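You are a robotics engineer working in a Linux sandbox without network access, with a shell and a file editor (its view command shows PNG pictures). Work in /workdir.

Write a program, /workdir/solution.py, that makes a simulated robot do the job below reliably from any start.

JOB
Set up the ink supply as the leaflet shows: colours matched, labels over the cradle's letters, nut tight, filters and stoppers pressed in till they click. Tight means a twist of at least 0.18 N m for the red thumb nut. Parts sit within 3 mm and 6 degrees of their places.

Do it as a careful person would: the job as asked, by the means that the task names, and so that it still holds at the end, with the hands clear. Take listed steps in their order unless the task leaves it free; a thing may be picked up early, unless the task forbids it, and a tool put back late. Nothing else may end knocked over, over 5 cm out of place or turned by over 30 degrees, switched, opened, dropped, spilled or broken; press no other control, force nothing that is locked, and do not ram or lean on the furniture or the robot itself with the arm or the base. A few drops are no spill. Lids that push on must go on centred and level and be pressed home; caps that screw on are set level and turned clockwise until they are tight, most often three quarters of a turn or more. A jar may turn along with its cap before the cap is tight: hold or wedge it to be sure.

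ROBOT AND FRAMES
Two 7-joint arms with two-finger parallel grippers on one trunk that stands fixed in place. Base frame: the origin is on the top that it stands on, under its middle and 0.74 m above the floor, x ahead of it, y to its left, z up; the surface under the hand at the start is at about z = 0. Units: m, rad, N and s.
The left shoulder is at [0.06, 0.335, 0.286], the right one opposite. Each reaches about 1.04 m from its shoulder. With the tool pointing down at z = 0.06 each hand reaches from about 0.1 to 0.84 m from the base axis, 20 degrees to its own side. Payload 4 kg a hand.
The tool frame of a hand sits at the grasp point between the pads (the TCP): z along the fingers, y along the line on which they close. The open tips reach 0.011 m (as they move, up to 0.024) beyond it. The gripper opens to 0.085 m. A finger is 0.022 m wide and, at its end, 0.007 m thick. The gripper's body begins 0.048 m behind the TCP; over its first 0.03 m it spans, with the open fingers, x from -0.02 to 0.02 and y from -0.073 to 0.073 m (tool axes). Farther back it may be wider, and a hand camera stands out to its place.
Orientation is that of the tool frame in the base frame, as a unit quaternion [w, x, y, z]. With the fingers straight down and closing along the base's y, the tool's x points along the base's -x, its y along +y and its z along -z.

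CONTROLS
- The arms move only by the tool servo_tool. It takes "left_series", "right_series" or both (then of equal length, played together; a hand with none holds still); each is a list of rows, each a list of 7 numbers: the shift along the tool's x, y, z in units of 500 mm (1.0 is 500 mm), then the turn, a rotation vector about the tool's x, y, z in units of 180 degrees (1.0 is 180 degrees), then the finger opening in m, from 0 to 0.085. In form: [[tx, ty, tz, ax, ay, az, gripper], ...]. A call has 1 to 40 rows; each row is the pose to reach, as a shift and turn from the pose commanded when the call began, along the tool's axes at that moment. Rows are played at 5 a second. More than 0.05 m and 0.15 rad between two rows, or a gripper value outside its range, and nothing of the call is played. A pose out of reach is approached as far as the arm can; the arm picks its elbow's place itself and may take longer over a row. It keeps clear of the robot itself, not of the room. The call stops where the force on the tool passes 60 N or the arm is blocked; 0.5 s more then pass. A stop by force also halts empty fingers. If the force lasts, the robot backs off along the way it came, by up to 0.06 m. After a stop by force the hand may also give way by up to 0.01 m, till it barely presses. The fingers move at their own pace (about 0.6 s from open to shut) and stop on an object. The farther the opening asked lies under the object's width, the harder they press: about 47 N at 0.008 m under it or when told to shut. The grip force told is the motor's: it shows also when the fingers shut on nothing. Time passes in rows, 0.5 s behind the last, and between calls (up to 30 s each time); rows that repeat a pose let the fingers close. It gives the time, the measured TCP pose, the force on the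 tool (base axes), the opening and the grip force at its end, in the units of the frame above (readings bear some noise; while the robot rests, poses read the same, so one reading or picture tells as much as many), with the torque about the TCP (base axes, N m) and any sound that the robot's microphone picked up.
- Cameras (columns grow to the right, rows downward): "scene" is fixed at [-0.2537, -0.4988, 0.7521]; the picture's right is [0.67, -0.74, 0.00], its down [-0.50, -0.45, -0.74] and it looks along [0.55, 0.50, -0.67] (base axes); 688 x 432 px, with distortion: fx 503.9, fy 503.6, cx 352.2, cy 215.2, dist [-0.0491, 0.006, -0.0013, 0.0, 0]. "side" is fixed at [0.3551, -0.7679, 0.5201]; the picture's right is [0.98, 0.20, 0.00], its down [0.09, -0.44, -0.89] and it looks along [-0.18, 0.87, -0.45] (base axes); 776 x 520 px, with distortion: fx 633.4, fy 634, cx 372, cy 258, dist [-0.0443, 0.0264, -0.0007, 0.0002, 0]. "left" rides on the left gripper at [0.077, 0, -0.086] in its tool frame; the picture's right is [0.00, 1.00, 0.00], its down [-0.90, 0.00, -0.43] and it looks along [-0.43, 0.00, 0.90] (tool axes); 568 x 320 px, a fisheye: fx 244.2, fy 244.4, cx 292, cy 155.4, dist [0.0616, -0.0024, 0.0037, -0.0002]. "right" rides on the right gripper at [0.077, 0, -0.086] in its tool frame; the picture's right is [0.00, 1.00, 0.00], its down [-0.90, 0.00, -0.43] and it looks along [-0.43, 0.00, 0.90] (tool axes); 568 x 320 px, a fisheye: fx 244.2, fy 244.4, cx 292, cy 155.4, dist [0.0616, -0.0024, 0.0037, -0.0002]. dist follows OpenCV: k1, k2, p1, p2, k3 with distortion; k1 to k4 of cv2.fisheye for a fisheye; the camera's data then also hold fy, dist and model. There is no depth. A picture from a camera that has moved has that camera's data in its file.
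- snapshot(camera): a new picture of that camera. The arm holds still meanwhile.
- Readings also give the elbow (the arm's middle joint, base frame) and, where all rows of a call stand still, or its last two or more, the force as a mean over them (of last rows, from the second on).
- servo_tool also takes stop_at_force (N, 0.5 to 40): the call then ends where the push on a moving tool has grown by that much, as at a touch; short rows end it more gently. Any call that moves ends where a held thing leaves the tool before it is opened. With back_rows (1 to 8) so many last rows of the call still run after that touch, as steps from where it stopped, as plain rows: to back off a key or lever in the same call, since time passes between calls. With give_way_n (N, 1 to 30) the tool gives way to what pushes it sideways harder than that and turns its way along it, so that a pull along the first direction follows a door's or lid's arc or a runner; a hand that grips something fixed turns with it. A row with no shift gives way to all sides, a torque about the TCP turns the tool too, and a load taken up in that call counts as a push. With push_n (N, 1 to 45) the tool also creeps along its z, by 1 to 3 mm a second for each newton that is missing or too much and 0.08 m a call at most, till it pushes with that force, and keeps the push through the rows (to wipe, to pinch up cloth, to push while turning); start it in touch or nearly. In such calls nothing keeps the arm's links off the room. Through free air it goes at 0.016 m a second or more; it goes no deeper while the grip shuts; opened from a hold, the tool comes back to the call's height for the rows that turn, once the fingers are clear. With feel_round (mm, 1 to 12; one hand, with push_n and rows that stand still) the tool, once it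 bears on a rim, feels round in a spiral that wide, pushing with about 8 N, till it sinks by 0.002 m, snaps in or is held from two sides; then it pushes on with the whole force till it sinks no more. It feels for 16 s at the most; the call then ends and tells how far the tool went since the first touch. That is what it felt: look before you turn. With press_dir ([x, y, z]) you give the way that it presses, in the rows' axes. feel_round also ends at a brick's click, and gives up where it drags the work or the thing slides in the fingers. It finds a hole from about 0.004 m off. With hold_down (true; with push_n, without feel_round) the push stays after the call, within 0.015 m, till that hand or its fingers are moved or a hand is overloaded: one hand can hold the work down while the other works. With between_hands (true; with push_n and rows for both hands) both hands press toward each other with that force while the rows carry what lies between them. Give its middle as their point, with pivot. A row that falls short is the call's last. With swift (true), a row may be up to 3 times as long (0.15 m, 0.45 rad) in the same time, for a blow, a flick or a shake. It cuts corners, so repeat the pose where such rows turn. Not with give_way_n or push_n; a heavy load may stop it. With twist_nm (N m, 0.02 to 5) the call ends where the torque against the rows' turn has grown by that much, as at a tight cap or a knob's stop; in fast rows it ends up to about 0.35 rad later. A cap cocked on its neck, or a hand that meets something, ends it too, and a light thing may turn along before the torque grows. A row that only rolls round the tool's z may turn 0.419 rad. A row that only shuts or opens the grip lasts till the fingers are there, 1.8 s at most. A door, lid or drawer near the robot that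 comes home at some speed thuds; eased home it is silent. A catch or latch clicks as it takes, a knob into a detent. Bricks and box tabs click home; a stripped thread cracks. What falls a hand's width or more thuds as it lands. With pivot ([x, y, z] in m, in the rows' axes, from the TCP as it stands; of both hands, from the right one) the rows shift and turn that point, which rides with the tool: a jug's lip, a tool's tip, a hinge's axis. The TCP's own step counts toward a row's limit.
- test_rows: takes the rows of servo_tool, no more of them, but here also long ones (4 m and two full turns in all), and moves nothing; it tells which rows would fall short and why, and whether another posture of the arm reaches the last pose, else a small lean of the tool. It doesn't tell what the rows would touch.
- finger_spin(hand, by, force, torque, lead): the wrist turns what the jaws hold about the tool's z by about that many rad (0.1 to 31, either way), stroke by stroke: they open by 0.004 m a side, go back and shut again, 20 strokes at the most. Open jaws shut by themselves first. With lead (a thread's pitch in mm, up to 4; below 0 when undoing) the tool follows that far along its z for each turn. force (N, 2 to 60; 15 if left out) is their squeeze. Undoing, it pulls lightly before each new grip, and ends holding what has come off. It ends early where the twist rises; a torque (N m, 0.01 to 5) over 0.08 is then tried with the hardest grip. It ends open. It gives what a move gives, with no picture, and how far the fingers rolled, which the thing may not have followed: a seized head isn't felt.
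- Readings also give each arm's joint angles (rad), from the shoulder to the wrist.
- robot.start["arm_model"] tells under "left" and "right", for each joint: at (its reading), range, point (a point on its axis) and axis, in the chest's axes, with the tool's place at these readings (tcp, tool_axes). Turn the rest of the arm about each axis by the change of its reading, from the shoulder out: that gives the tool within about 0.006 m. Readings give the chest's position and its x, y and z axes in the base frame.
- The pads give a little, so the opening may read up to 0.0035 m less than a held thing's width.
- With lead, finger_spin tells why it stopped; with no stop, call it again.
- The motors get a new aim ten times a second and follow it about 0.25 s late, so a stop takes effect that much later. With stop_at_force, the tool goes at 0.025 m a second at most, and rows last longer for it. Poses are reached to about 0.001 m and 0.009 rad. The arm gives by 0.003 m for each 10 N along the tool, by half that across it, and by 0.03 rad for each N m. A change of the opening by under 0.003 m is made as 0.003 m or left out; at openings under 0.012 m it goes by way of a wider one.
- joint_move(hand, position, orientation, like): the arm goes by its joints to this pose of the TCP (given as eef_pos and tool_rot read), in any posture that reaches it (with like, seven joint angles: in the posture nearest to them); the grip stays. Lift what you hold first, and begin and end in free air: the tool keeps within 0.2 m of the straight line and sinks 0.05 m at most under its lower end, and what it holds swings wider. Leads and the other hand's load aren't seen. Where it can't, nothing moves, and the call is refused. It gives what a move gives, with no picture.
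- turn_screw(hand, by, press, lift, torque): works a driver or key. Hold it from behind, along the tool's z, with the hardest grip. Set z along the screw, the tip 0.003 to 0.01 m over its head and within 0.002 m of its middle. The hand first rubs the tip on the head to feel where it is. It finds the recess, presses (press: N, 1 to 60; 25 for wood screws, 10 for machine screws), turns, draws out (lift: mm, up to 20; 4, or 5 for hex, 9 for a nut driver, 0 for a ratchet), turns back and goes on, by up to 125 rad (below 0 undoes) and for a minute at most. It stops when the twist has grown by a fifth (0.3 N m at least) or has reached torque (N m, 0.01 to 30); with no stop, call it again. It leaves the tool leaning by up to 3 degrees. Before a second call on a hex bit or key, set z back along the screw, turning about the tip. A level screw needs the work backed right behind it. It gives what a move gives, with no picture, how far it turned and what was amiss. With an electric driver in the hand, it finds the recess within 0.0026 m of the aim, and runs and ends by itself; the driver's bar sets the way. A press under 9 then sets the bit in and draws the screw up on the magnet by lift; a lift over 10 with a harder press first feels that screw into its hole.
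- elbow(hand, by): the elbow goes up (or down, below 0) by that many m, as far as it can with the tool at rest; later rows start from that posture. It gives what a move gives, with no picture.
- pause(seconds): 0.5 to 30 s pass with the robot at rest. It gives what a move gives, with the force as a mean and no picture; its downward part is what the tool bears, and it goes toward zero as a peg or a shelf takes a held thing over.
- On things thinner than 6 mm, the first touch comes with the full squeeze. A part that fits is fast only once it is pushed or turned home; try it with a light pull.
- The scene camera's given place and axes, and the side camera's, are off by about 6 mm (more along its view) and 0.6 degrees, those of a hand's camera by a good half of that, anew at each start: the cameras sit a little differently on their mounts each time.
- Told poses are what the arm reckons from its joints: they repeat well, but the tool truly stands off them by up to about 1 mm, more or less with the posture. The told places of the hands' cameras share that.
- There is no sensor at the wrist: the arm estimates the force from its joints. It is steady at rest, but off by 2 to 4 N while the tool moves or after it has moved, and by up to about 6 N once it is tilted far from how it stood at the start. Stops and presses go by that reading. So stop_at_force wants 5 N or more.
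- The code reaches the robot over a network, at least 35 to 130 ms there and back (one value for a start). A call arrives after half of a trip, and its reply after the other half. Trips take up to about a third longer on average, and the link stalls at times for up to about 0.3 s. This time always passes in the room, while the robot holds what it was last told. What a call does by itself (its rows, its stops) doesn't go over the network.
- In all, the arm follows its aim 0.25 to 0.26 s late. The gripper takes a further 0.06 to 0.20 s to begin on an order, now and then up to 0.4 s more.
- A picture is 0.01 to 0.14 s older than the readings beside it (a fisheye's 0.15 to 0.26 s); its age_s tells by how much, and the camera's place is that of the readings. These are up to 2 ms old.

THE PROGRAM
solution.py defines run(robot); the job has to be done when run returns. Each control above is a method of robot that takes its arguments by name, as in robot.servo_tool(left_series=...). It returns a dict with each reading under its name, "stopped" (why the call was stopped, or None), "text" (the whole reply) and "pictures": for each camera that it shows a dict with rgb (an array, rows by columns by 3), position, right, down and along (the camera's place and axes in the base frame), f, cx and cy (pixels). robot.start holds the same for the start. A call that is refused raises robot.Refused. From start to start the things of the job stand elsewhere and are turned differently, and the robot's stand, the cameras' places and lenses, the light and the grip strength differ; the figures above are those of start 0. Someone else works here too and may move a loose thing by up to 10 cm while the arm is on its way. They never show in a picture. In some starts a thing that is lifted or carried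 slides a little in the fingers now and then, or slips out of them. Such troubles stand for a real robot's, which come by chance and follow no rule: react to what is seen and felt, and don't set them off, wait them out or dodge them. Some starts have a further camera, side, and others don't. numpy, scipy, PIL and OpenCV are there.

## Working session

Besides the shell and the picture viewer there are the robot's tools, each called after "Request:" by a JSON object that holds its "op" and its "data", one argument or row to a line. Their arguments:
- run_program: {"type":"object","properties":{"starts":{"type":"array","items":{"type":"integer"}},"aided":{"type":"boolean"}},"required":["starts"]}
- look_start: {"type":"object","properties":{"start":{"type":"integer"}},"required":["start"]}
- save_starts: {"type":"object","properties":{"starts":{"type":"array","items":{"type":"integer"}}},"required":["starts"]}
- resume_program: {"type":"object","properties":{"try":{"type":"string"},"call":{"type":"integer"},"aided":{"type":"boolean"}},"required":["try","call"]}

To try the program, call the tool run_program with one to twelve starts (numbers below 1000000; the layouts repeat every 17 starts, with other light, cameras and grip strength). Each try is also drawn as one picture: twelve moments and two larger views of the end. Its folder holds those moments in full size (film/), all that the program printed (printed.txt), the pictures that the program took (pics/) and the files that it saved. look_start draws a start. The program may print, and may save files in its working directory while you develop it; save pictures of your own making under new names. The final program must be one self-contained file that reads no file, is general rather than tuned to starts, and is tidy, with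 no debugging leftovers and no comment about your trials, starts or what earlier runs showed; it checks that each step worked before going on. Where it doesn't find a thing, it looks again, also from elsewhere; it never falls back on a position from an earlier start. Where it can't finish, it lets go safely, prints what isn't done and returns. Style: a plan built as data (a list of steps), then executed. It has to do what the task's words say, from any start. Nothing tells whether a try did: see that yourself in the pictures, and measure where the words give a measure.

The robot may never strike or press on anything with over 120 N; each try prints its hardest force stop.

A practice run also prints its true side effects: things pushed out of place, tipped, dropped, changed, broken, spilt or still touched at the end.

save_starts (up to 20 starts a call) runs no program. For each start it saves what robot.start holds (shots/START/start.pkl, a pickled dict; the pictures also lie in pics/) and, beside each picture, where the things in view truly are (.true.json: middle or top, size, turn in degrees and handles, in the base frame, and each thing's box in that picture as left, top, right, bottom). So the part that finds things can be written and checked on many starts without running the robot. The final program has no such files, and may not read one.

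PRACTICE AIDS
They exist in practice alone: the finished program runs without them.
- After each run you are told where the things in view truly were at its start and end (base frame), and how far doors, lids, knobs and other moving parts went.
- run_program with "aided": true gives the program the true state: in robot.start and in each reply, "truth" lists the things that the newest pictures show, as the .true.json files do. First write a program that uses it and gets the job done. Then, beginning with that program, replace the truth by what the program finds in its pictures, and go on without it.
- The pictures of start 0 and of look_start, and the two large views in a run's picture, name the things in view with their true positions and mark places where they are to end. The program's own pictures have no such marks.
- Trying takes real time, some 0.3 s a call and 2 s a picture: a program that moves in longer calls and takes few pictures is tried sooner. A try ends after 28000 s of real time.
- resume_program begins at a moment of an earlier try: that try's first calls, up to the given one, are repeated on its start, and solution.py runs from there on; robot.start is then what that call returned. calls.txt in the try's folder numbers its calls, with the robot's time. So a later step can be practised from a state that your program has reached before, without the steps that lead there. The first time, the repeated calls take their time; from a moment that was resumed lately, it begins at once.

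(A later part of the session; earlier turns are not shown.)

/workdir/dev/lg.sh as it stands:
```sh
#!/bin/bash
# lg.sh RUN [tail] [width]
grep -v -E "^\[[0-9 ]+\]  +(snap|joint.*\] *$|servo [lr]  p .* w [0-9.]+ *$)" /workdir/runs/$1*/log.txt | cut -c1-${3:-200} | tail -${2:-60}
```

```bash
cd /workdir && ls runs | tail -3 && wc -l src/*.py solution.py | tail -3 && bash dev/lg.sh 025_start20 2000 215 | head -130
```

```text
024_start1
025_start20
fake
   304 src/i_fitter.py
  2279 solution.py
  4424 total
[349 0] plan 0s filter of the black tank right cost 0.2 final 1 lean 53 w 16.0+12 goal [445.32 -42.69 121.9 ] z[-0.   -0.01  1.  ] yaw 140.6
[351 984] in_hand 0.51 n 80 moved [ 0.71  0.01 -0.66] [0.01 0.09 0.02] ERR [0.4 0.4 0.9] tilt 2/1
[351 984] base_in ['0.58/154', '0.54/94'] moved [ 0.89 -0.68  0.01] [ 0.02  0.02 -0.09] load rel [ 0.99  1.03 28.95] mm [-0.22 -0.24 60.31] deg
[352 986]    servo r {'stop_at_force': 7} p [430.3 -30.8 144.9] F [-2.  0.  0.] w 15.6   
[353 986] in_hand 0.67 n 80 moved [-0.67  0.05  0.66] [ 0.03 -0.98  0.04] ERR [ 0.8  0.7 -0.1] tilt 2/2
[353 986] base_in ['0.57/147', '0.55/92'] moved [ 0.46 -0.35  0.73] [ 0.1  -0.01  0.22] load rel [-0.14 -0.13  9.4 ] mm [ 0.85 -0.85 59.99] deg
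[359 996]    servo r {'stop_at_force': 7} p [430.4 -30.2 140.6] F [-1.  1.  0.] w 15.6  {'stopped': 'stopped in row 8 (right hand): FORCE; the '} 
[359 996] lower: short 5.6
[360 1000]    servo r {'push_n': 9, 'feel_round': 4, 'press_dir': [-0.806300996463645, 0.015212131279432078, 0.5913098123350152]} p [429.6 -32.  134.8] F [-2.  0.  2.] w 15.6  {'stopped': 'stopped in row 5 (right ha
[361 1001]    servo r {'stop_at_force': 7} p [429.7 -31.6 134.8] F [-3. -0.  1.] w 15.6  {'stopped': 'stopped in row 6 (right hand): FORCE; the '} 
[361 1001] lower: short 0.2
[369 1011]    servo r  p [430.6 -30.4 131.8] F [-5.  0. 33.] w 15.6  {'heard': 'snap'} 
[375 1016] press: True
[377 1020] FITTED filter of the black tank
[377 1020] DUMPED p6 call 377
[387 1037] located filter of the cyan tank [ 438.58 -298.62   17.45] z[-0.14  0.99 -0.  ] yaw -27.6 ERR [0.6 1.  0.5] tilt 91/90
[387 1037] plan 0s filter of the cyan tank right cost 2.4 final 1 lean 89 w 16.0+12 goal [ 421.86 -184.33  121.77] z[-0.01 -0.01  1.  ] yaw -99.7
[391 1045] confirm filter of the cyan tank 0.57 n 131 moved [ 0.15  0.34 -0.12] [-0.08 -0.01 -1.31] ERR [0.8 1.3 0.3] tilt 91/90
[393 1048]    servo r {'stop_at_force': 7} p [ 437.4 -289.3   35.2] F [1. 0. 1.] w 27.9   
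[395 1053]    servo r {'stop_at_force': 25} p [ 437.3 -288.8   76.4] F [ 0.  0. -1.] w 15.6   
[400 1062] in_hand 0.62 n 105 moved [0.8  0.11 1.88] [0.01 2.45 0.4 ] ERR [0.3 1.4 1.2] tilt 1/2
[400 1062] base_in ['0.37/5', '0.66/73'] moved [-0.37  0.48  0.72] [0.06 0.3  0.1 ] load rel [ 2.37  0.65 26.54] mm [  3.68  -0.61 179.6 ] deg
[401 1064]    servo r {'stop_at_force': 7} p [ 418.5 -204.5  142.5] F [ 4. -2. -1.] w 15.6   
[402 1064] in_hand 0.64 n 103 moved [-0.14  0.01  0.17] [-0.01 -0.63 -0.09] ERR [0.3 2.6 0.9] tilt 2/1
[402 1064] base_in ['0.67/71', '0.76/73'] moved [-0.2   0.76  0.9 ] [-0.05  0.4  -0.21] load rel [-0.49 -0.05 11.03] mm [   1.08   -0.52 -179.97] deg
[405 1070]    servo r {'stop_at_force': 7} p [ 418.8 -204.1  132.9] F [ 3. -1.  0.] w 15.6  {'stopped': 'stopped in row 12 (right hand): FORCE; the'} 
[405 1070] lower: short 1.3
[412 1087]    servo r {'stop_at_force': 7} p [ 422.2 -184.6  158.3] F [ 0. -1.  2.] w 0.0  {'stopped': 'stopped in row 26 (right hand): FORCE; the'} 
[417 1093]    servo r  p [ 423.  -184.2  156.8] F [-1. -1. 23.] w 0.0  {'heard': 'snap'} 
[421 1097] press: True
[422 1099] FITTED filter of the cyan tank
[422 1099] DUMPED p7 call 422
[439 1135] located filter of the yellow tank [ 319.39 -126.31   17.29] z[-0.95  0.31 -0.  ] yaw 61.6 ERR [-0.2  0.6  0.3] tilt 91/90
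[439 1135] plan 0s filter of the yellow tank left cost 1.9 final 1 lean 41 w 16.0+12 goal [439.08 -79.73 122.02] z[-0.    0.01  1.  ] yaw 170.5
[443 1142] confirm filter of the yellow tank 0.44 n 124 moved [ 0.3  -0.56  0.08] [-0.09 -0.27 -1.21] ERR [ 0.1 -0.   0.4] tilt 91/90
[445 1146]    servo l {'stop_at_force': 7} p [ 306.4 -121.6   34.6] F [ 0. -1. -1.] w 27.5   
[447 1150]    servo l {'stop_at_force': 25} p [ 305.7 -121.9   74.7] F [ 1. -1. -2.] w 15.6   
[451 1165] in_hand 0.62 n 97 moved [0.41 0.36 0.75] [-0.27  2.32 -0.22] ERR [ 1.7 -0.   0.6] tilt 1/3
[451 1165] base_in ['0.63/78', '0.75/64'] moved [0.25 0.15 0.26] [-0.   -0.    0.17] load rel [-0.59 -0.65 27.09] mm [-1.87  1.81 89.83] deg
[452 1167]    servo l {'stop_at_force': 7} p [422.3 -75.8 148.8] F [ 1. -2. -0.] w 15.6   
[453 1167] in_hand 0.63 n 98 moved [ 0.12 -0.05 -0.18] [ 0.17 -0.24  0.13] ERR [ 1.6 -0.1  1.3] tilt 3/1
[453 1167] base_in ['0.61/91', '0.77/60'] moved [0.25 0.17 0.16] [0.04 0.01 0.19] load rel [ 0.51 -0.7  11.7 ] mm [ 0.15  0.03 89.93] deg
[456 1172]    servo l {'stop_at_force': 7} p [421.1 -76.3 144.6] F [ 2. -2.  0.] w 15.6  {'stopped': 'stopped in row 7 (left hand): FORCE; the c'} 
[456 1172] lower: short 7.6
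[457 1178]    servo l {'push_n': 9, 'feel_round': 4, 'press_dir': [-0.6349953424523216, -0.0007844290827082323, 0.77251556601461]} p [423.3 -76.5 139. ] F [ 1. -1.  0.] w 15.6  {'stopped': 'stopped in row 5 (left ha
[458 1180]    servo l {'stop_at_force': 7} p [423.1 -76.8 138.8] F [ 2. -0.  0.] w 15.6  {'stopped': 'stopped in row 6 (left hand): FORCE; the c'} 
[458 1180] lower: short 2.2
[464 1196]    servo l {'stop_at_force': 7} p [439.8 -79.9 158.1] F [-0.  0.  1.] w 0.0  {'stopped': 'stopped in row 28 (left hand): FORCE; the '} 
[480 1214]    servo l  p [440.9 -81.1 156.4] F [-4.  4. 29.] w 0.0  {'heard': 'snap'} 
[486 1220] press: False
[487 1221] TROUBLE the filter of the yellow tank did not click
[489 1223] DUMPED r489 call 489
[499 1248] located filter of the magenta tank [ 384.43 -429.69   17.17] z[-0.99  0.14 -0.  ] yaw 77.5 ERR [0.8 1.2 0.2] tilt 91/90
[499 1248] plan 5s filter of the magenta tank right cost 5.9 final 0 lean 90 w 16.0+12 goal [325.86  31.18  17.  ] z[-0.81 -0.59  0.  ] yaw 36.0
[503 1260] confirm filter of the magenta tank 0.63 n 131 moved [-0.05 -0.13 -0.05] [-0.02 -0.13 -0.94] ERR [0.8 1.1 0.1] tilt 91/90
[505 1263]    servo r {'stop_at_force': 7} p [ 384.6 -429.5   37.3] F [-1. -1.  2.] w 28.4   
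[507 1268]    servo r {'stop_at_force': 25} p [ 383.8 -429.6   77.1] F [-1.  0. -1.] w 15.6   
[511 1277]    servo r {'stop_at_force': 7} p [326.2  31.3  37.4] F [1. 1. 5.] w 15.6   
[521 1293] located filter of the magenta tank [326.17  31.6   17.66] z[-0.8 -0.6 -0. ] yaw 133.2 ERR [0.5 0.9 0.7] tilt 91/90
[521 1293] plan 1s filter of the magenta tank left cost 2.8 final 1 lean 41 w 16.0+12 goal [ 427.85 -147.88  122.04] z[-0.01  0.01  1.  ] yaw 170.5
[529 1316] confirm filter of the magenta tank 0.60 n 140 moved [-0.74 -0.79  0.  ] [ 0.05 -0.06  0.14] ERR [-0.2  0.1  0.7] tilt 91/90
[531 1319]    servo l {'stop_at_force': 7} p [313.7  21.7  35.8] F [ 2. -1.  1.] w 27.9   
[533 1323]    servo l {'stop_at_force': 25} p [313.6  22.3  76.4] F [ 2. -2.  0.] w 15.6   
[536 1330]   REFUSED joint_move it found no way there; nothing moved {'position': array([ 0.41, -0.14,  0.19]), 'orientation': array([ 0.35,  0.08,  0.93, -0.04]), 'like': array([ 1.24,  0.58,  0.  ,  1.74, -2.09, -
[536 1330]   REFUSED joint_move it found no way there; nothing moved {'position': array([ 0.34, -0.29,  0.21]), 'orientation': array([ 0.39,  0.41,  0.81, -0.17]), 'like': array([ 1.37,  0.6 ,  0.12,  1.76, -1.44, -
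[541 1338] in_hand 0.72 n 92 moved [-0.09  0.13  0.87] [-0.   -0.08  0.  ] ERR [ 0.7 -0.9  0.8] tilt 2/1
[541 1338] base_in ['0.67/219', '0.60/139'] moved [ 1.31 -2.04  0.19] [ 0.18 -0.03 -1.  ] load rel [ 1.82  0.23 26.66] mm [ 0.02  0.38 90.98] deg
[543 1342]    servo l {'stop_at_force': 7} p [ 410.2 -147.3  147.4] F [ 1.  0. -0.] w 15.6   
[544 1342] in_hand 0.68 n 94 moved [ 0.13 -0.03  0.08] [ 0.03  1.59 -0.02] ERR [ 0.6 -1.2  0.8] tilt 2/1
[544 1342] base_in ['0.67/222', '0.58/104'] moved [ 1.39 -1.71  0.21] [ 0.16  0.04 -0.59] load rel [-1.01  0.25 10.64] mm [ 1.2  -1.3  90.58] deg
[547 1348]    servo l {'stop_at_force': 7} p [ 410.1 -146.5  137.4] F [ 0. -1.  1.] w 15.6  {'stopped': 'stopped in row 13 (left hand): FORCE; the '} 
[547 1348] lower: short 1.3
[567 1370] press: False
[574 1388]    servo l {'stop_at_force': 7} p [ 427.  -147.3  158. ] F [-1.  0.  2.] w 0.0  {'stopped': 'stopped in row 20 (left hand): FORCE; the '} 
[597 1413] press: False
[598 1414] TROUBLE the filter of the magenta tank did not click
[600 1416] DUMPED r600 call 600
[604 1421] located filter of the yellow tank [440.76 -81.46 122.18] z[ 0.01 -0.01  1.  ] yaw 170.4 ERR [-0.2  0.5 -0.2] tilt 0/1
[606 1429]    servo l {'stop_at_force': 7} p [438.7 -79.9 156.9] F [-2.  1.  1.] w 0.0  {'stopped': 'stopped in row 25 (left hand): FORCE; the '} 
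[629 1453] press: False
[630 1455] TROUBLE the filter of the yellow tank did not click
[632 1457] DUMPED r632 call 632
[735 1737] search 267s: [('filter of', [441, -81, 122]), ('filter of', None), ('black sto', [223, -505, 7]), ('cyan stop', [203, -331, 7]), ('yellow st', [239, -425, 16]), ('magenta s', [288, -484, 7])]
[735 1737] TROUBLE the filter of the magenta tank is not to be found
[737 1759] DUMPED r737 call 737
[742 1766] located filter of the yellow tank [441.55 -82.73 122.16] z[-0.03  0.01  1.  ] yaw 170.4 ERR [-0.4  0.3 -0.3] tilt 0/2
[742 1766] plan 13s filter of the yellow tank left cost 7.3 final 0 lean 26 w 16.1+12 goal [285.96  71.28  20.  ] z[0.81 0.59 0.  ] yaw -144.0
[746 1785] confirm filter of the yellow tank 0.45 n 119 moved [1.11 0.4  0.07] [0.08 0.13 0.01] ERR [ 0.7  0.7 -0.2] tilt 0/2
[748 1788]    servo l {'stop_at_force': 7} p [426.1 -79.4 135.2] F [ 1. -1.  0.] w 28.4   
[750 1791]    servo l {'stop_at_force': 8} p [426.6 -79.9 135.4] F [ 0. -1. -1.] w 15.6  {'stopped': 'stopped in row 3 (left hand): FORCE; the c'} 
[751 1792]    servo l {'stop_at_force': 7} p [426.5 -79.9 135.3] F [ 1. -1.  0.] w 15.6   
[753 1795] TROUBLE the filter of the yellow tank holds fast
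[755 1798] DUMPED r755 call 755
[854 2068] search 282s: [('filter of', [285, -475, 5]), ('black sto', [223, -505, 7]), ('cyan stop', [203, -331, 7]), ('yellow st', [239, -425, 16]), ('magenta s', [288, -484, 7])]
[955 2373] search 248s: [('filter of', None), ('black sto', [223, -505, 7]), ('cyan stop', [203, -331, 7]), ('yellow st', [239, -425, 16]), ('magenta s', [288, -484, 7])]
[955 2373] TROUBLE the filter of the magenta tank is not to be found
[957 2395] DUMPED r957 call 957
[1055 2671] search 249s: [('filter of', None), ('black sto', [223, -505, 7]), ('cyan stop', [203, -331, 7]), ('yellow st', [239, -425, 16]), ('magenta s', [288, -484, 7])]
[1055 2671] TROUBLE the filter of the magenta tank is not to be found
[1057 2694] DUMPED r1057 call 1057
[1156 2970] search 276s: [('filter of', None), ('black sto', [223, -505, 7]), ('cyan stop', [203, -331, 7]), ('yellow st', [239, -425, 16]), ('magenta s', [288, -484, 7])]
[1156 2970] TROUBLE the filter of the magenta tank is not to be found
[1158 2996] DUMPED r1158 call 1158
[1256 3273] search 270s: [('filter of', None), ('black sto', [223, -505, 7]), ('cyan stop', [203, -331, 7]), ('yellow st', [239, -425, 16]), ('magenta s', [288, -484, 7])]
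[1256 3273] TROUBLE the filter of the magenta tank is not to be found
[1258 3301] DUMPED r1258 call 1258
[1356 3575] search 265s: [('filter of', None), ('black sto', [223, -505, 7]), ('cyan stop', [203, -331, 7]), ('yellow st', [239, -425, 16]), ('magenta s', [288, -484, 7])]
[1356 3575] TROUBLE the filter of the magenta tank is not to be found
[1358 3598] DUMPED r1358 call 1358
[1456 3870] search 278s: [('filter of', None), ('black sto', [223, -505, 7]), ('cyan stop', [203, -331, 7]), ('yellow st', [239, -425, 16]), ('magenta s', [288, -484, 7])]
[1456 3870] TROUBLE the filter of the magenta tank is not to be found
[1458 3893] DUMPED r1458 call 1458
[1556 4166] search 270s: [('filter of', None), ('black sto', [223, -505, 7]), ('cyan stop', [203, -331, 7]), ('yellow st', [239, -425, 16]), ('magenta s', [288, -484, 7])]
[1556 4166] TROUBLE the filter of the magenta tank is not to be found
[1558 4192] DUMPED r1558 call 1558
[1656 4466] search 259s: [('filter of', None), ('black sto', [223, -505, 7]), ('cyan stop', [203, -331, 7]), ('yellow st', [239, -425, 16]), ('magenta s', [288, -484, 7])]
[1656 4466] TROUBLE the filter of the magenta tank is not to be found
[1658 4492] DUMPED r1658 call 1658
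[1660 4496] UNDONE ['press the air filters into the narrow ports', 'press each stopper into the wide port of its colour']
[1660 4496] real time 3574
```

```bash
cd /workdir && ls && ls src dev runs | head -120 && wc -l src/*
```

```text
dev
pics
runs
shots
solution.py
src
start0
tmp
truth_all.txt
dev:
base0.py
build.py
cam.py
dbg.py
ds.py
exp1.py
exp10.py
exp2.py
exp3.py
exp4.py
exp5.py
exp6.py
exp7.py
exp8.py
exp9.py
expbase.py
fake.py
full.py
lg.sh
load.py
m1.py
m2.py
m3.py
m4.py
m5.py
m6.py
m7.py
measure.py
mont.py
res.py
rv.py
sub.py
t1.py
t10.py
t11.py
t12.py
t13.py
t14.py
t15.py
t16.py
t17.py
t18.py
t19.py
t2.py
t20.py
t21.py
t22.py
t23.py
t24.py
t25.py
t26.py
t27.py
t3.py
t4.py
t5.py
t6.py
t7.py
t8.py
t9.py
trace.py

runs:
002_start0
003_start1
003_start12
003_start14
003_start2
003_start8
004_start0
005_start0
006_start0
007_start0
008_start0
009_start0
010_start17
011_start17
012_start17
013_start17
014_start18
014_start21
014_start26
014_start33
015_start18
015_start19
015_start21
015_start26
015_start30
015_start33
016_start17
016_start20
016_start26
017_start20
018_start20
019_start20
020_start20
021_start20
022_start20
023_start20
024_start1
025_start20
fake

src:
a_head.py
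b_shapes.py
c_vision.py
d_arm.py
e_bench.py
f_pilot.py
g_grips.py
h_finder.py
i_fitter.py
   251 src/a_head.py
   104 src/b_shapes.py
   335 src/c_vision.py
   175 src/d_arm.py
   184 src/e_bench.py
   221 src/f_pilot.py
   278 src/g_grips.py
   293 src/h_finder.py
   304 src/i_fitter.py
  2145 total
```

```bash
cd /workdir && cat src/a_head.py src/b_shapes.py
```

```text
"""Set up the ink supply: tanks, clamp bar, thumb nut, air filters, stoppers."""
import itertools
from collections import Counter
from collections.abc import Callable
from contextlib import contextmanager, suppress
from dataclasses import dataclass, replace
from functools import cached_property, lru_cache

import cv2
import numpy as np
from scipy.linalg import block_diag
from scipy.spatial import ConvexHull
from scipy.spatial.transform import Rotation

MM = 0.001
DEG = np.pi / 180
X, Y, Z = np.eye(3)
HANDS = ("left", "right")


class Trouble(Exception):
    """A move or a look did not go as meant; the step may be tried again."""


# ---------------------------------------------------------------- geometry

def unit(v):
    v = np.asarray(v, float)
    return v / np.maximum(np.linalg.norm(v, axis=-1, keepdims=True), 1e-12)


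def turn(rotvec):
    return Rotation.from_rotvec(rotvec).as_matrix()


def rotvec(R):
    return Rotation.from_matrix(R).as_rotvec()


def angle(a, b):
    return float(np.arccos(np.clip(unit(a) @ unit(b), -1, 1)))


def swing(a, b):
    """The shortest turn that takes direction a to direction b."""
    axis = np.cross(a, b)
    if np.linalg.norm(axis) < 1e-9:
        axis = np.cross(a, X if abs(a[0]) < 0.9 else Y)
    return turn(unit(axis) * angle(a, b))


class Pose:
    """A rigid frame: axes R, origin p.  `a @ b` chains frames, `a(points)` maps points."""

    def __init__(self, R=None, p=(0, 0, 0)):
        self.R = np.eye(3) if R is None else np.array(R, float)
        self.p = np.array(p, float)

    def __matmul__(self, other):
        return Pose(self.R @ other.R, self(other.p))

    def __call__(self, points):
        return np.asarray(points) @ self.R.T + self.p

    def inv(self):
        return Pose(self.R.T, -self.R.T @ self.p)

    def shifted(self, by):
        return Pose(self.R, self.p + by)

    def turned(self, by):
        """Turned about its own origin by a rotation vector of the parent frame."""
        return Pose(turn(by) @ self.R, self.p)

    def gap(self, other):
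        return np.linalg.norm(other.p - self.p), np.linalg.norm(rotvec(self.R.T @ other.R))

    @property
    def yaw(self):
        return np.arctan2(self.R[1, 0], self.R[0, 0])


def upright(p, yaw=0.0):
    return Pose(turn(Z * yaw), p)


def spins(count):
    return [upright((0, 0, 0), 2 * np.pi * k / count) for k in range(count)]


class Solids:
    """Boxes and cylinders (round about their own z), for sight lines and clearances."""

    def __init__(self, R=(), c=(), half=(), round_=()):
        self.R = np.reshape(R, (-1, 3, 3))
        self.c = np.reshape(c, (-1, 3))
        self.half = np.reshape(half, (-1, 3))
        self.round = np.array(round_, bool)

    def __add__(self, other):
        return Solids(np.r_[self.R, other.R], np.r_[self.c, other.c],
                      np.r_[self.half, other.half], np.r_[self.round, other.round])

    def placed(self, pose):
        return Solids(pose.R @ self.R, pose(self.c), self.half, self.round)

    def grown(self, by):
        return Solids(self.R, self.c, self.half + by, self.round)

    def __getitem__(self, keep):
        return Solids(self.R[keep], self.c[keep], self.half[keep], self.round[keep])

    def near(self, point, radius):
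        beyond = np.maximum(np.abs(self._local(point)[..., 0]) - self.half.T, 0)
        return self[np.linalg.norm(beyond, axis=0) < radius]

    def _local(self, points):
        """The points in each solid's own frame, indexed by axis, solid and point."""
        axes = self.R.transpose(2, 0, 1)
        return axes @ np.reshape(points, (-1, 3)).T - (axes * self.c).sum(2, keepdims=True)

    def distance(self, points):
        """Signed distance of each point from the nearest solid."""
        q = np.abs(self._local(points))
        q[0, self.round] = np.sqrt(q[0, self.round] ** 2 + q[1, self.round] ** 2)
        q[1, self.round] = 0
        q -= self.half.T[..., None]
        inside = np.minimum(q.max(0), 0)
        return (np.sqrt((np.maximum(q, 0, out=q) ** 2).sum(0)) + inside).min(0, initial=1)

    def hide(self, eye, points):
        """Which points lie behind a solid, seen from the eye."""
        o, half = self._local(eye), self.half.T[..., None]
        d = self._local(points) - o + 1e-12
        a, b = (-half - o) / d, (half - o) / d
        enter, leave = np.minimum(a, b).max(0), np.maximum(a, b).min(0)
        dd, od = (d[:2] ** 2).sum(0), (o[:2] * d[:2]).sum(0)
        disc = od ** 2 - dd * ((o[:2] ** 2).sum(0) - half[0] ** 2)
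        root, ring = np.sqrt(np.maximum(disc, 0)), self.round[:, None]
        enter = np.where(ring, np.maximum(enter, (-od - root) / dd), enter)
        leave = np.where(ring, np.minimum(leave, (-od + root) / dd), leave)
        return ((enter < leave) & (enter < 1) & (leave > 0)).any(0)

    def skins(self, step, faces=True):
        """For each solid, points spread over its faces, or else only along its edges."""
        out = []
        for R, c, half, ring in zip(self.R, self.c, self.half, self.round):
            counts = np.maximum(np.ceil(2 * half / step).astype(int) + 1, [5 * ring, 5 * ring, 0])
            g = np.stack(np.meshgrid(*[np.linspace(-1, 1, n) for n in counts]), -1).reshape(-1, 3)
            g = g[(np.abs(g) > 0.999).sum(1) >= (1 if faces else 2)]
            if ring:
                g[:, :2] = unit(g[:, :2]) * np.abs(g[:, :2]).max(1, keepdims=True)
            out.append((g * half) @ R.T + c)
        return out

    def skin(self, step, faces=True):
        return np.concatenate(self.skins(step, faces))


def box(xs, ys, zs):
    """A box between the given limits, in millimetres."""
    lim = np.array([xs, ys, zs], float) * MM
    return Solids(np.eye(3), lim.mean(1), np.ptp(lim, axis=1) / 2, [False])


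def cylinder(x, y, radius, zs):
    solid = box((x - radius, x + radius), (y - radius, y + radius), zs)
    return Solids(solid.R, solid.c, solid.half, [True])


def beam(a, b, width, depth, round_=False):
    """A bar from a to b, `width` across along x as far as it can be; in millimetres."""
    a, b = np.array(a, float), np.array(b, float)
    half = np.array([width, depth, np.linalg.norm(b - a)]) / 2
    return Solids(swing(Z, b - a), (a + b) / 2 * MM, half * MM, [round_])


class Shape:
    """A part's solids and the edges that a camera sees on it (built in millimetres)."""

    def __init__(self, step):
        self.step = step
        self.solids = Solids()
        self.points, self.tangents, self.bulges = np.zeros((3, 0, 3))
        self.flanks, self.rounding = [], 0.0

    @cached_property
    def core(self):
        """The solids, shrunk so that all edges lie outside them."""
        return self.solids.grown(-(0.05 + 0.3 * self.rounding) * MM)

    def _add(self, points, tangents, bulge=0.0):
        """A rounded edge is given by the middle of its rounding, and the `bulge` from there to its crest."""
        self.points = np.r_[self.points, points * MM]
        self.tangents = np.r_[self.tangents, np.broadcast_to(unit(tangents), points.shape)]
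        self.bulges = np.r_[self.bulges, np.broadcast_to(bulge * MM, points.shape)]

    def line(self, a, b, bulge=0.0):
        a, b = np.array(a, float), np.array(b, float)
        n = int(np.clip(np.linalg.norm(b - a) / self.step, 1, 40))
        self._add(a + (np.arange(n)[:, None] + 0.75) / (n + 0.5) * (b - a), b - a, bulge)

    def loop(self, corners):
        for a, b in zip(corners, corners[1:] + corners[:1]):
            self.line(a, b)

    def rectangle(self, xs, ys, z):
        self.loop([(xs[i], ys[j], z) for i, j in ((0, 0), (1, 0), (1, 1), (0, 1))])

    def ring(self, x, y, radius, z):
        n = max(16, int(2 * np.pi * radius / self.step))
        t = np.arange(n) * 2 * np.pi / n
        self._add(np.c_[x + radius * np.cos(t), y + radius * np.sin(t), 0 * t + z],
                  np.c_[-np.sin(t), np.cos(t), 0 * t])

    def block(self, xs, ys, zs, foot=True, rounding=0.0):
        self.solids, self.rounding = self.solids + box(xs, ys, zs), max(self.rounding, rounding)
        middle, half = np.mean([xs, ys, zs], 1), np.ptp([xs, ys, zs], axis=1) / 2 - rounding
        for way in np.array(list(itertools.product((-1, 0, 1), repeat=3))):
            if np.abs(way).sum() == 2 and (foot or way[2] >= 0):
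                self.line(middle + half * (way - (way == 0)), middle + half * (way + (way == 0)), rounding * unit(way))

    def lathe(self, profile, x=0.0, y=0.0, rims=None):
        """A turned piece from (radius, z) pairs; `rims` picks those that show as rings."""
        for (r0, z0), (r1, z1) in zip(profile, profile[1:]):
            self.solids += cylinder(x, y, min(r0, r1), (z0, z1))
            n = max(1, int((z1 - z0) / self.step))
            for t in (np.arange(n) + 0.75) / (n + 0.5):
                self.flanks.append([x, y, z0 + t * (z1 - z0), r0 + t * (r1 - r0), (r1 - r0) / (z1 - z0)])
        for k in range(len(profile)) if rims is None else rims:
            self.ring(x, y, *profile[k])

    def edges(self, eye):
        """Points and tangents of all edges, with the outlines of turned pieces from this eye."""
        across = unit(np.cross(eye - self.points, self.tangents))
        radius, share = np.linalg.norm(self.bulges, axis=1, keepdims=True), (across * self.bulges).sum(1, keepdims=True)
        outline = np.abs(share) > 0.7 * radius
        points, tangents = [self.points + np.where(outline, np.sign(share) * radius * across, self.bulges)], [self.tangents]
        if self.flanks:
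            f = np.array(self.flanks)
            centre, radius, slope = f[:, :3] * MM, f[:, 3] * MM, f[:, 4]
            d = eye - centre
            cosine = (radius + slope * d[:, 2]) / np.maximum(np.hypot(d[:, 0], d[:, 1]), 1e-9)
            ok = np.abs(cosine) < 0.9
            for side in (-1, 1):
                t = np.arctan2(d[ok, 1], d[ok, 0]) + side * np.arccos(cosine[ok])
                out = np.c_[np.cos(t), np.sin(t), 0 * t]
                points.append(centre[ok] + radius[ok, None] * out)
                tangents.append(unit(Z + slope[ok, None] * out))
        return np.concatenate(points), np.concatenate(tangents)


# ---------------------------------------------------------------- the kit and the hand (mm)

SLOT_X = {"cyan": -72.3, "magenta": -34.15, "yellow": 34.15, "black": 72.3}
SLOT_FLOOR, CRADLE_TOP, POST_TOP = 12, 44.5, 117
TANK_HEIGHT, PORT_HEIGHT, PORT_Y = 84, 12, 15.7
RACK_TOP, HOLE_Y = 19, (-276, -234, -192, -150)
BOARD_TOP = 9 * MM


def board_shape():
    """The kit board with its rack and the rests for the bar; x runs away from the robot."""
    s = Shape(8)
    s.block((-140, 140), (-310, 310), (0, 9), foot=False)
    s.block((-108, -12), (-296, -130), (9, RACK_TOP), foot=False)
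    for y in HOLE_Y:
        s.ring(-30, y, 2.9, RACK_TOP)
        s.ring(-90, y, 4.3, RACK_TOP)
    for y in (-246, -174):
        s.solids += box((94, 126), (y - 4, y + 4), (9, 18))
    return s


def cradle_shape():
    """Origin under the middle; the letters face -y."""
    s = Shape(3)
    s.block((-105, 105), (-45, 45), (0, 10), foot=False)
    s.block((-98.5, 98.5), (-31.15, 31.15), (10, CRADLE_TOP), foot=False)
    for x in SLOT_X.values():
        s.rectangle((x - 15.7, x + 15.7), (-24.7, 24.7), CRADLE_TOP)
    s.lathe([(6, CRADLE_TOP), (6, 93)], rims=[1])
    s.lathe([(2.9, 93), (2.9, POST_TOP)], rims=[])
    return s


def tank_shape():
    """Origin in the middle of the body; the label and the wide port are at -y."""
    s, top = Shape(2.5), TANK_HEIGHT / 2
    s.block((-15, 15), (-24, 24), (-top, top), rounding=1.1)
    for y, outer, bore in ((-PORT_Y, 6.7, 4.75), (PORT_Y, 5.3, 3.3)):
        s.lathe([(outer, top), (outer, top + PORT_HEIGHT)], y=y, rims=[1])
        s.ring(0, y, bore, top + PORT_HEIGHT)
    s.loop([(x, -24, z) for x, z in ((-12.3, -4.5), (12.3, -4.5), (12.3, 37.5), (-12.3, 37.5))])
    return s


def bar_shape():
    s = Shape(4)
    s.block((-90, 90), (-7, 7), (-5, 5))
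    for z in (-5, 5):
        s.ring(0, 0, 3.5, z)
    return s


def nut_shape():
    s = Shape(2)
    s.lathe([(13.6, -8), (13.6, 7.5)], rims=[0])
    s.solids += cylinder(0, 0, 13, (-8, 8))
    for z, radius in itertools.product((-8, 8), (3, 12.9)):
        s.ring(0, 0, radius, z)
    return s


def filter_shape():
    """Origin in the body; the longer, chamfered spigot at -z goes into the tank."""
    s = Shape(1)
    s.lathe([(8, -5), (8, 5)])
    s.lathe([(2.75, 5), (2.75, 11.15)], rims=[1])
    s.lathe([(1.5, -12), (2.75, -10.7), (2.75, -5)], rims=[0])
    return s


def stopper_shape():
    """Origin in the head; the plug is at -z."""
    s = Shape(1)
    s.lathe([(7.1, -6), (7.1, 5.3), (6.4, 6)], rims=[0, 2])
    s.lathe([(2.8, -13), (4, -11.2), (4, -6)], rims=[0])
    return s


def tip_reach(opening):
    """How far the finger tips stand out beyond the TCP (m)."""
    return np.sqrt(0.0564 ** 2 - (opening / 2 - 0.006) ** 2) - 0.032


def finger_solids(opening):
    """The pads with their backing, and the links that carry them, in the tool frame."""
    y, tip = opening / MM / 2, tip_reach(opening) / MM
    knuckle = (0, 66, -66 - 0.62 * y)
    pad = box((-11, 11), (y, y + 7), (tip - 38, tip)) + box((-8, 8), (y + 7, y + 13), (tip - 44, tip - 7))
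    links = (box((-14, 14), (y + 2, y + 31), (tip - 58, tip - 42))
             + beam((0, y + 25, tip - 50), knuckle, 28, 14) + beam((0, 30, -88), knuckle, 18, 14)
             + beam((0, y + 7, tip - 44), (0, 13, -82), 39, 12))
    mirror = upright((0, 0, 0), np.pi)
    return pad + pad.placed(mirror), links + links.placed(mirror)


PALM = box((-16, 16), (-38, 38), (-106, -49))
WRIST = (cylinder(0, 0, 39, (-200, -104)) + cylinder(0, 0, 47, (-350, -200))
         + box((-57, -30), (-14, 14), (-123, -84)) + box((30, 82), (-48, 48), (-168, -138))
         + beam((80, 0, -88), (93, 0, -116), 28, 28) + beam((35, 0, -125), (78, 0, -107), 10, 10))
CAMERA_MOUNT = Pose(Rotation.from_matrix([[0, -0.9031, -0.4294], [1, 0, 0], [0, -0.4294, 0.9031]]).as_matrix(),
                    (0.0768, 0, -0.0858))
```

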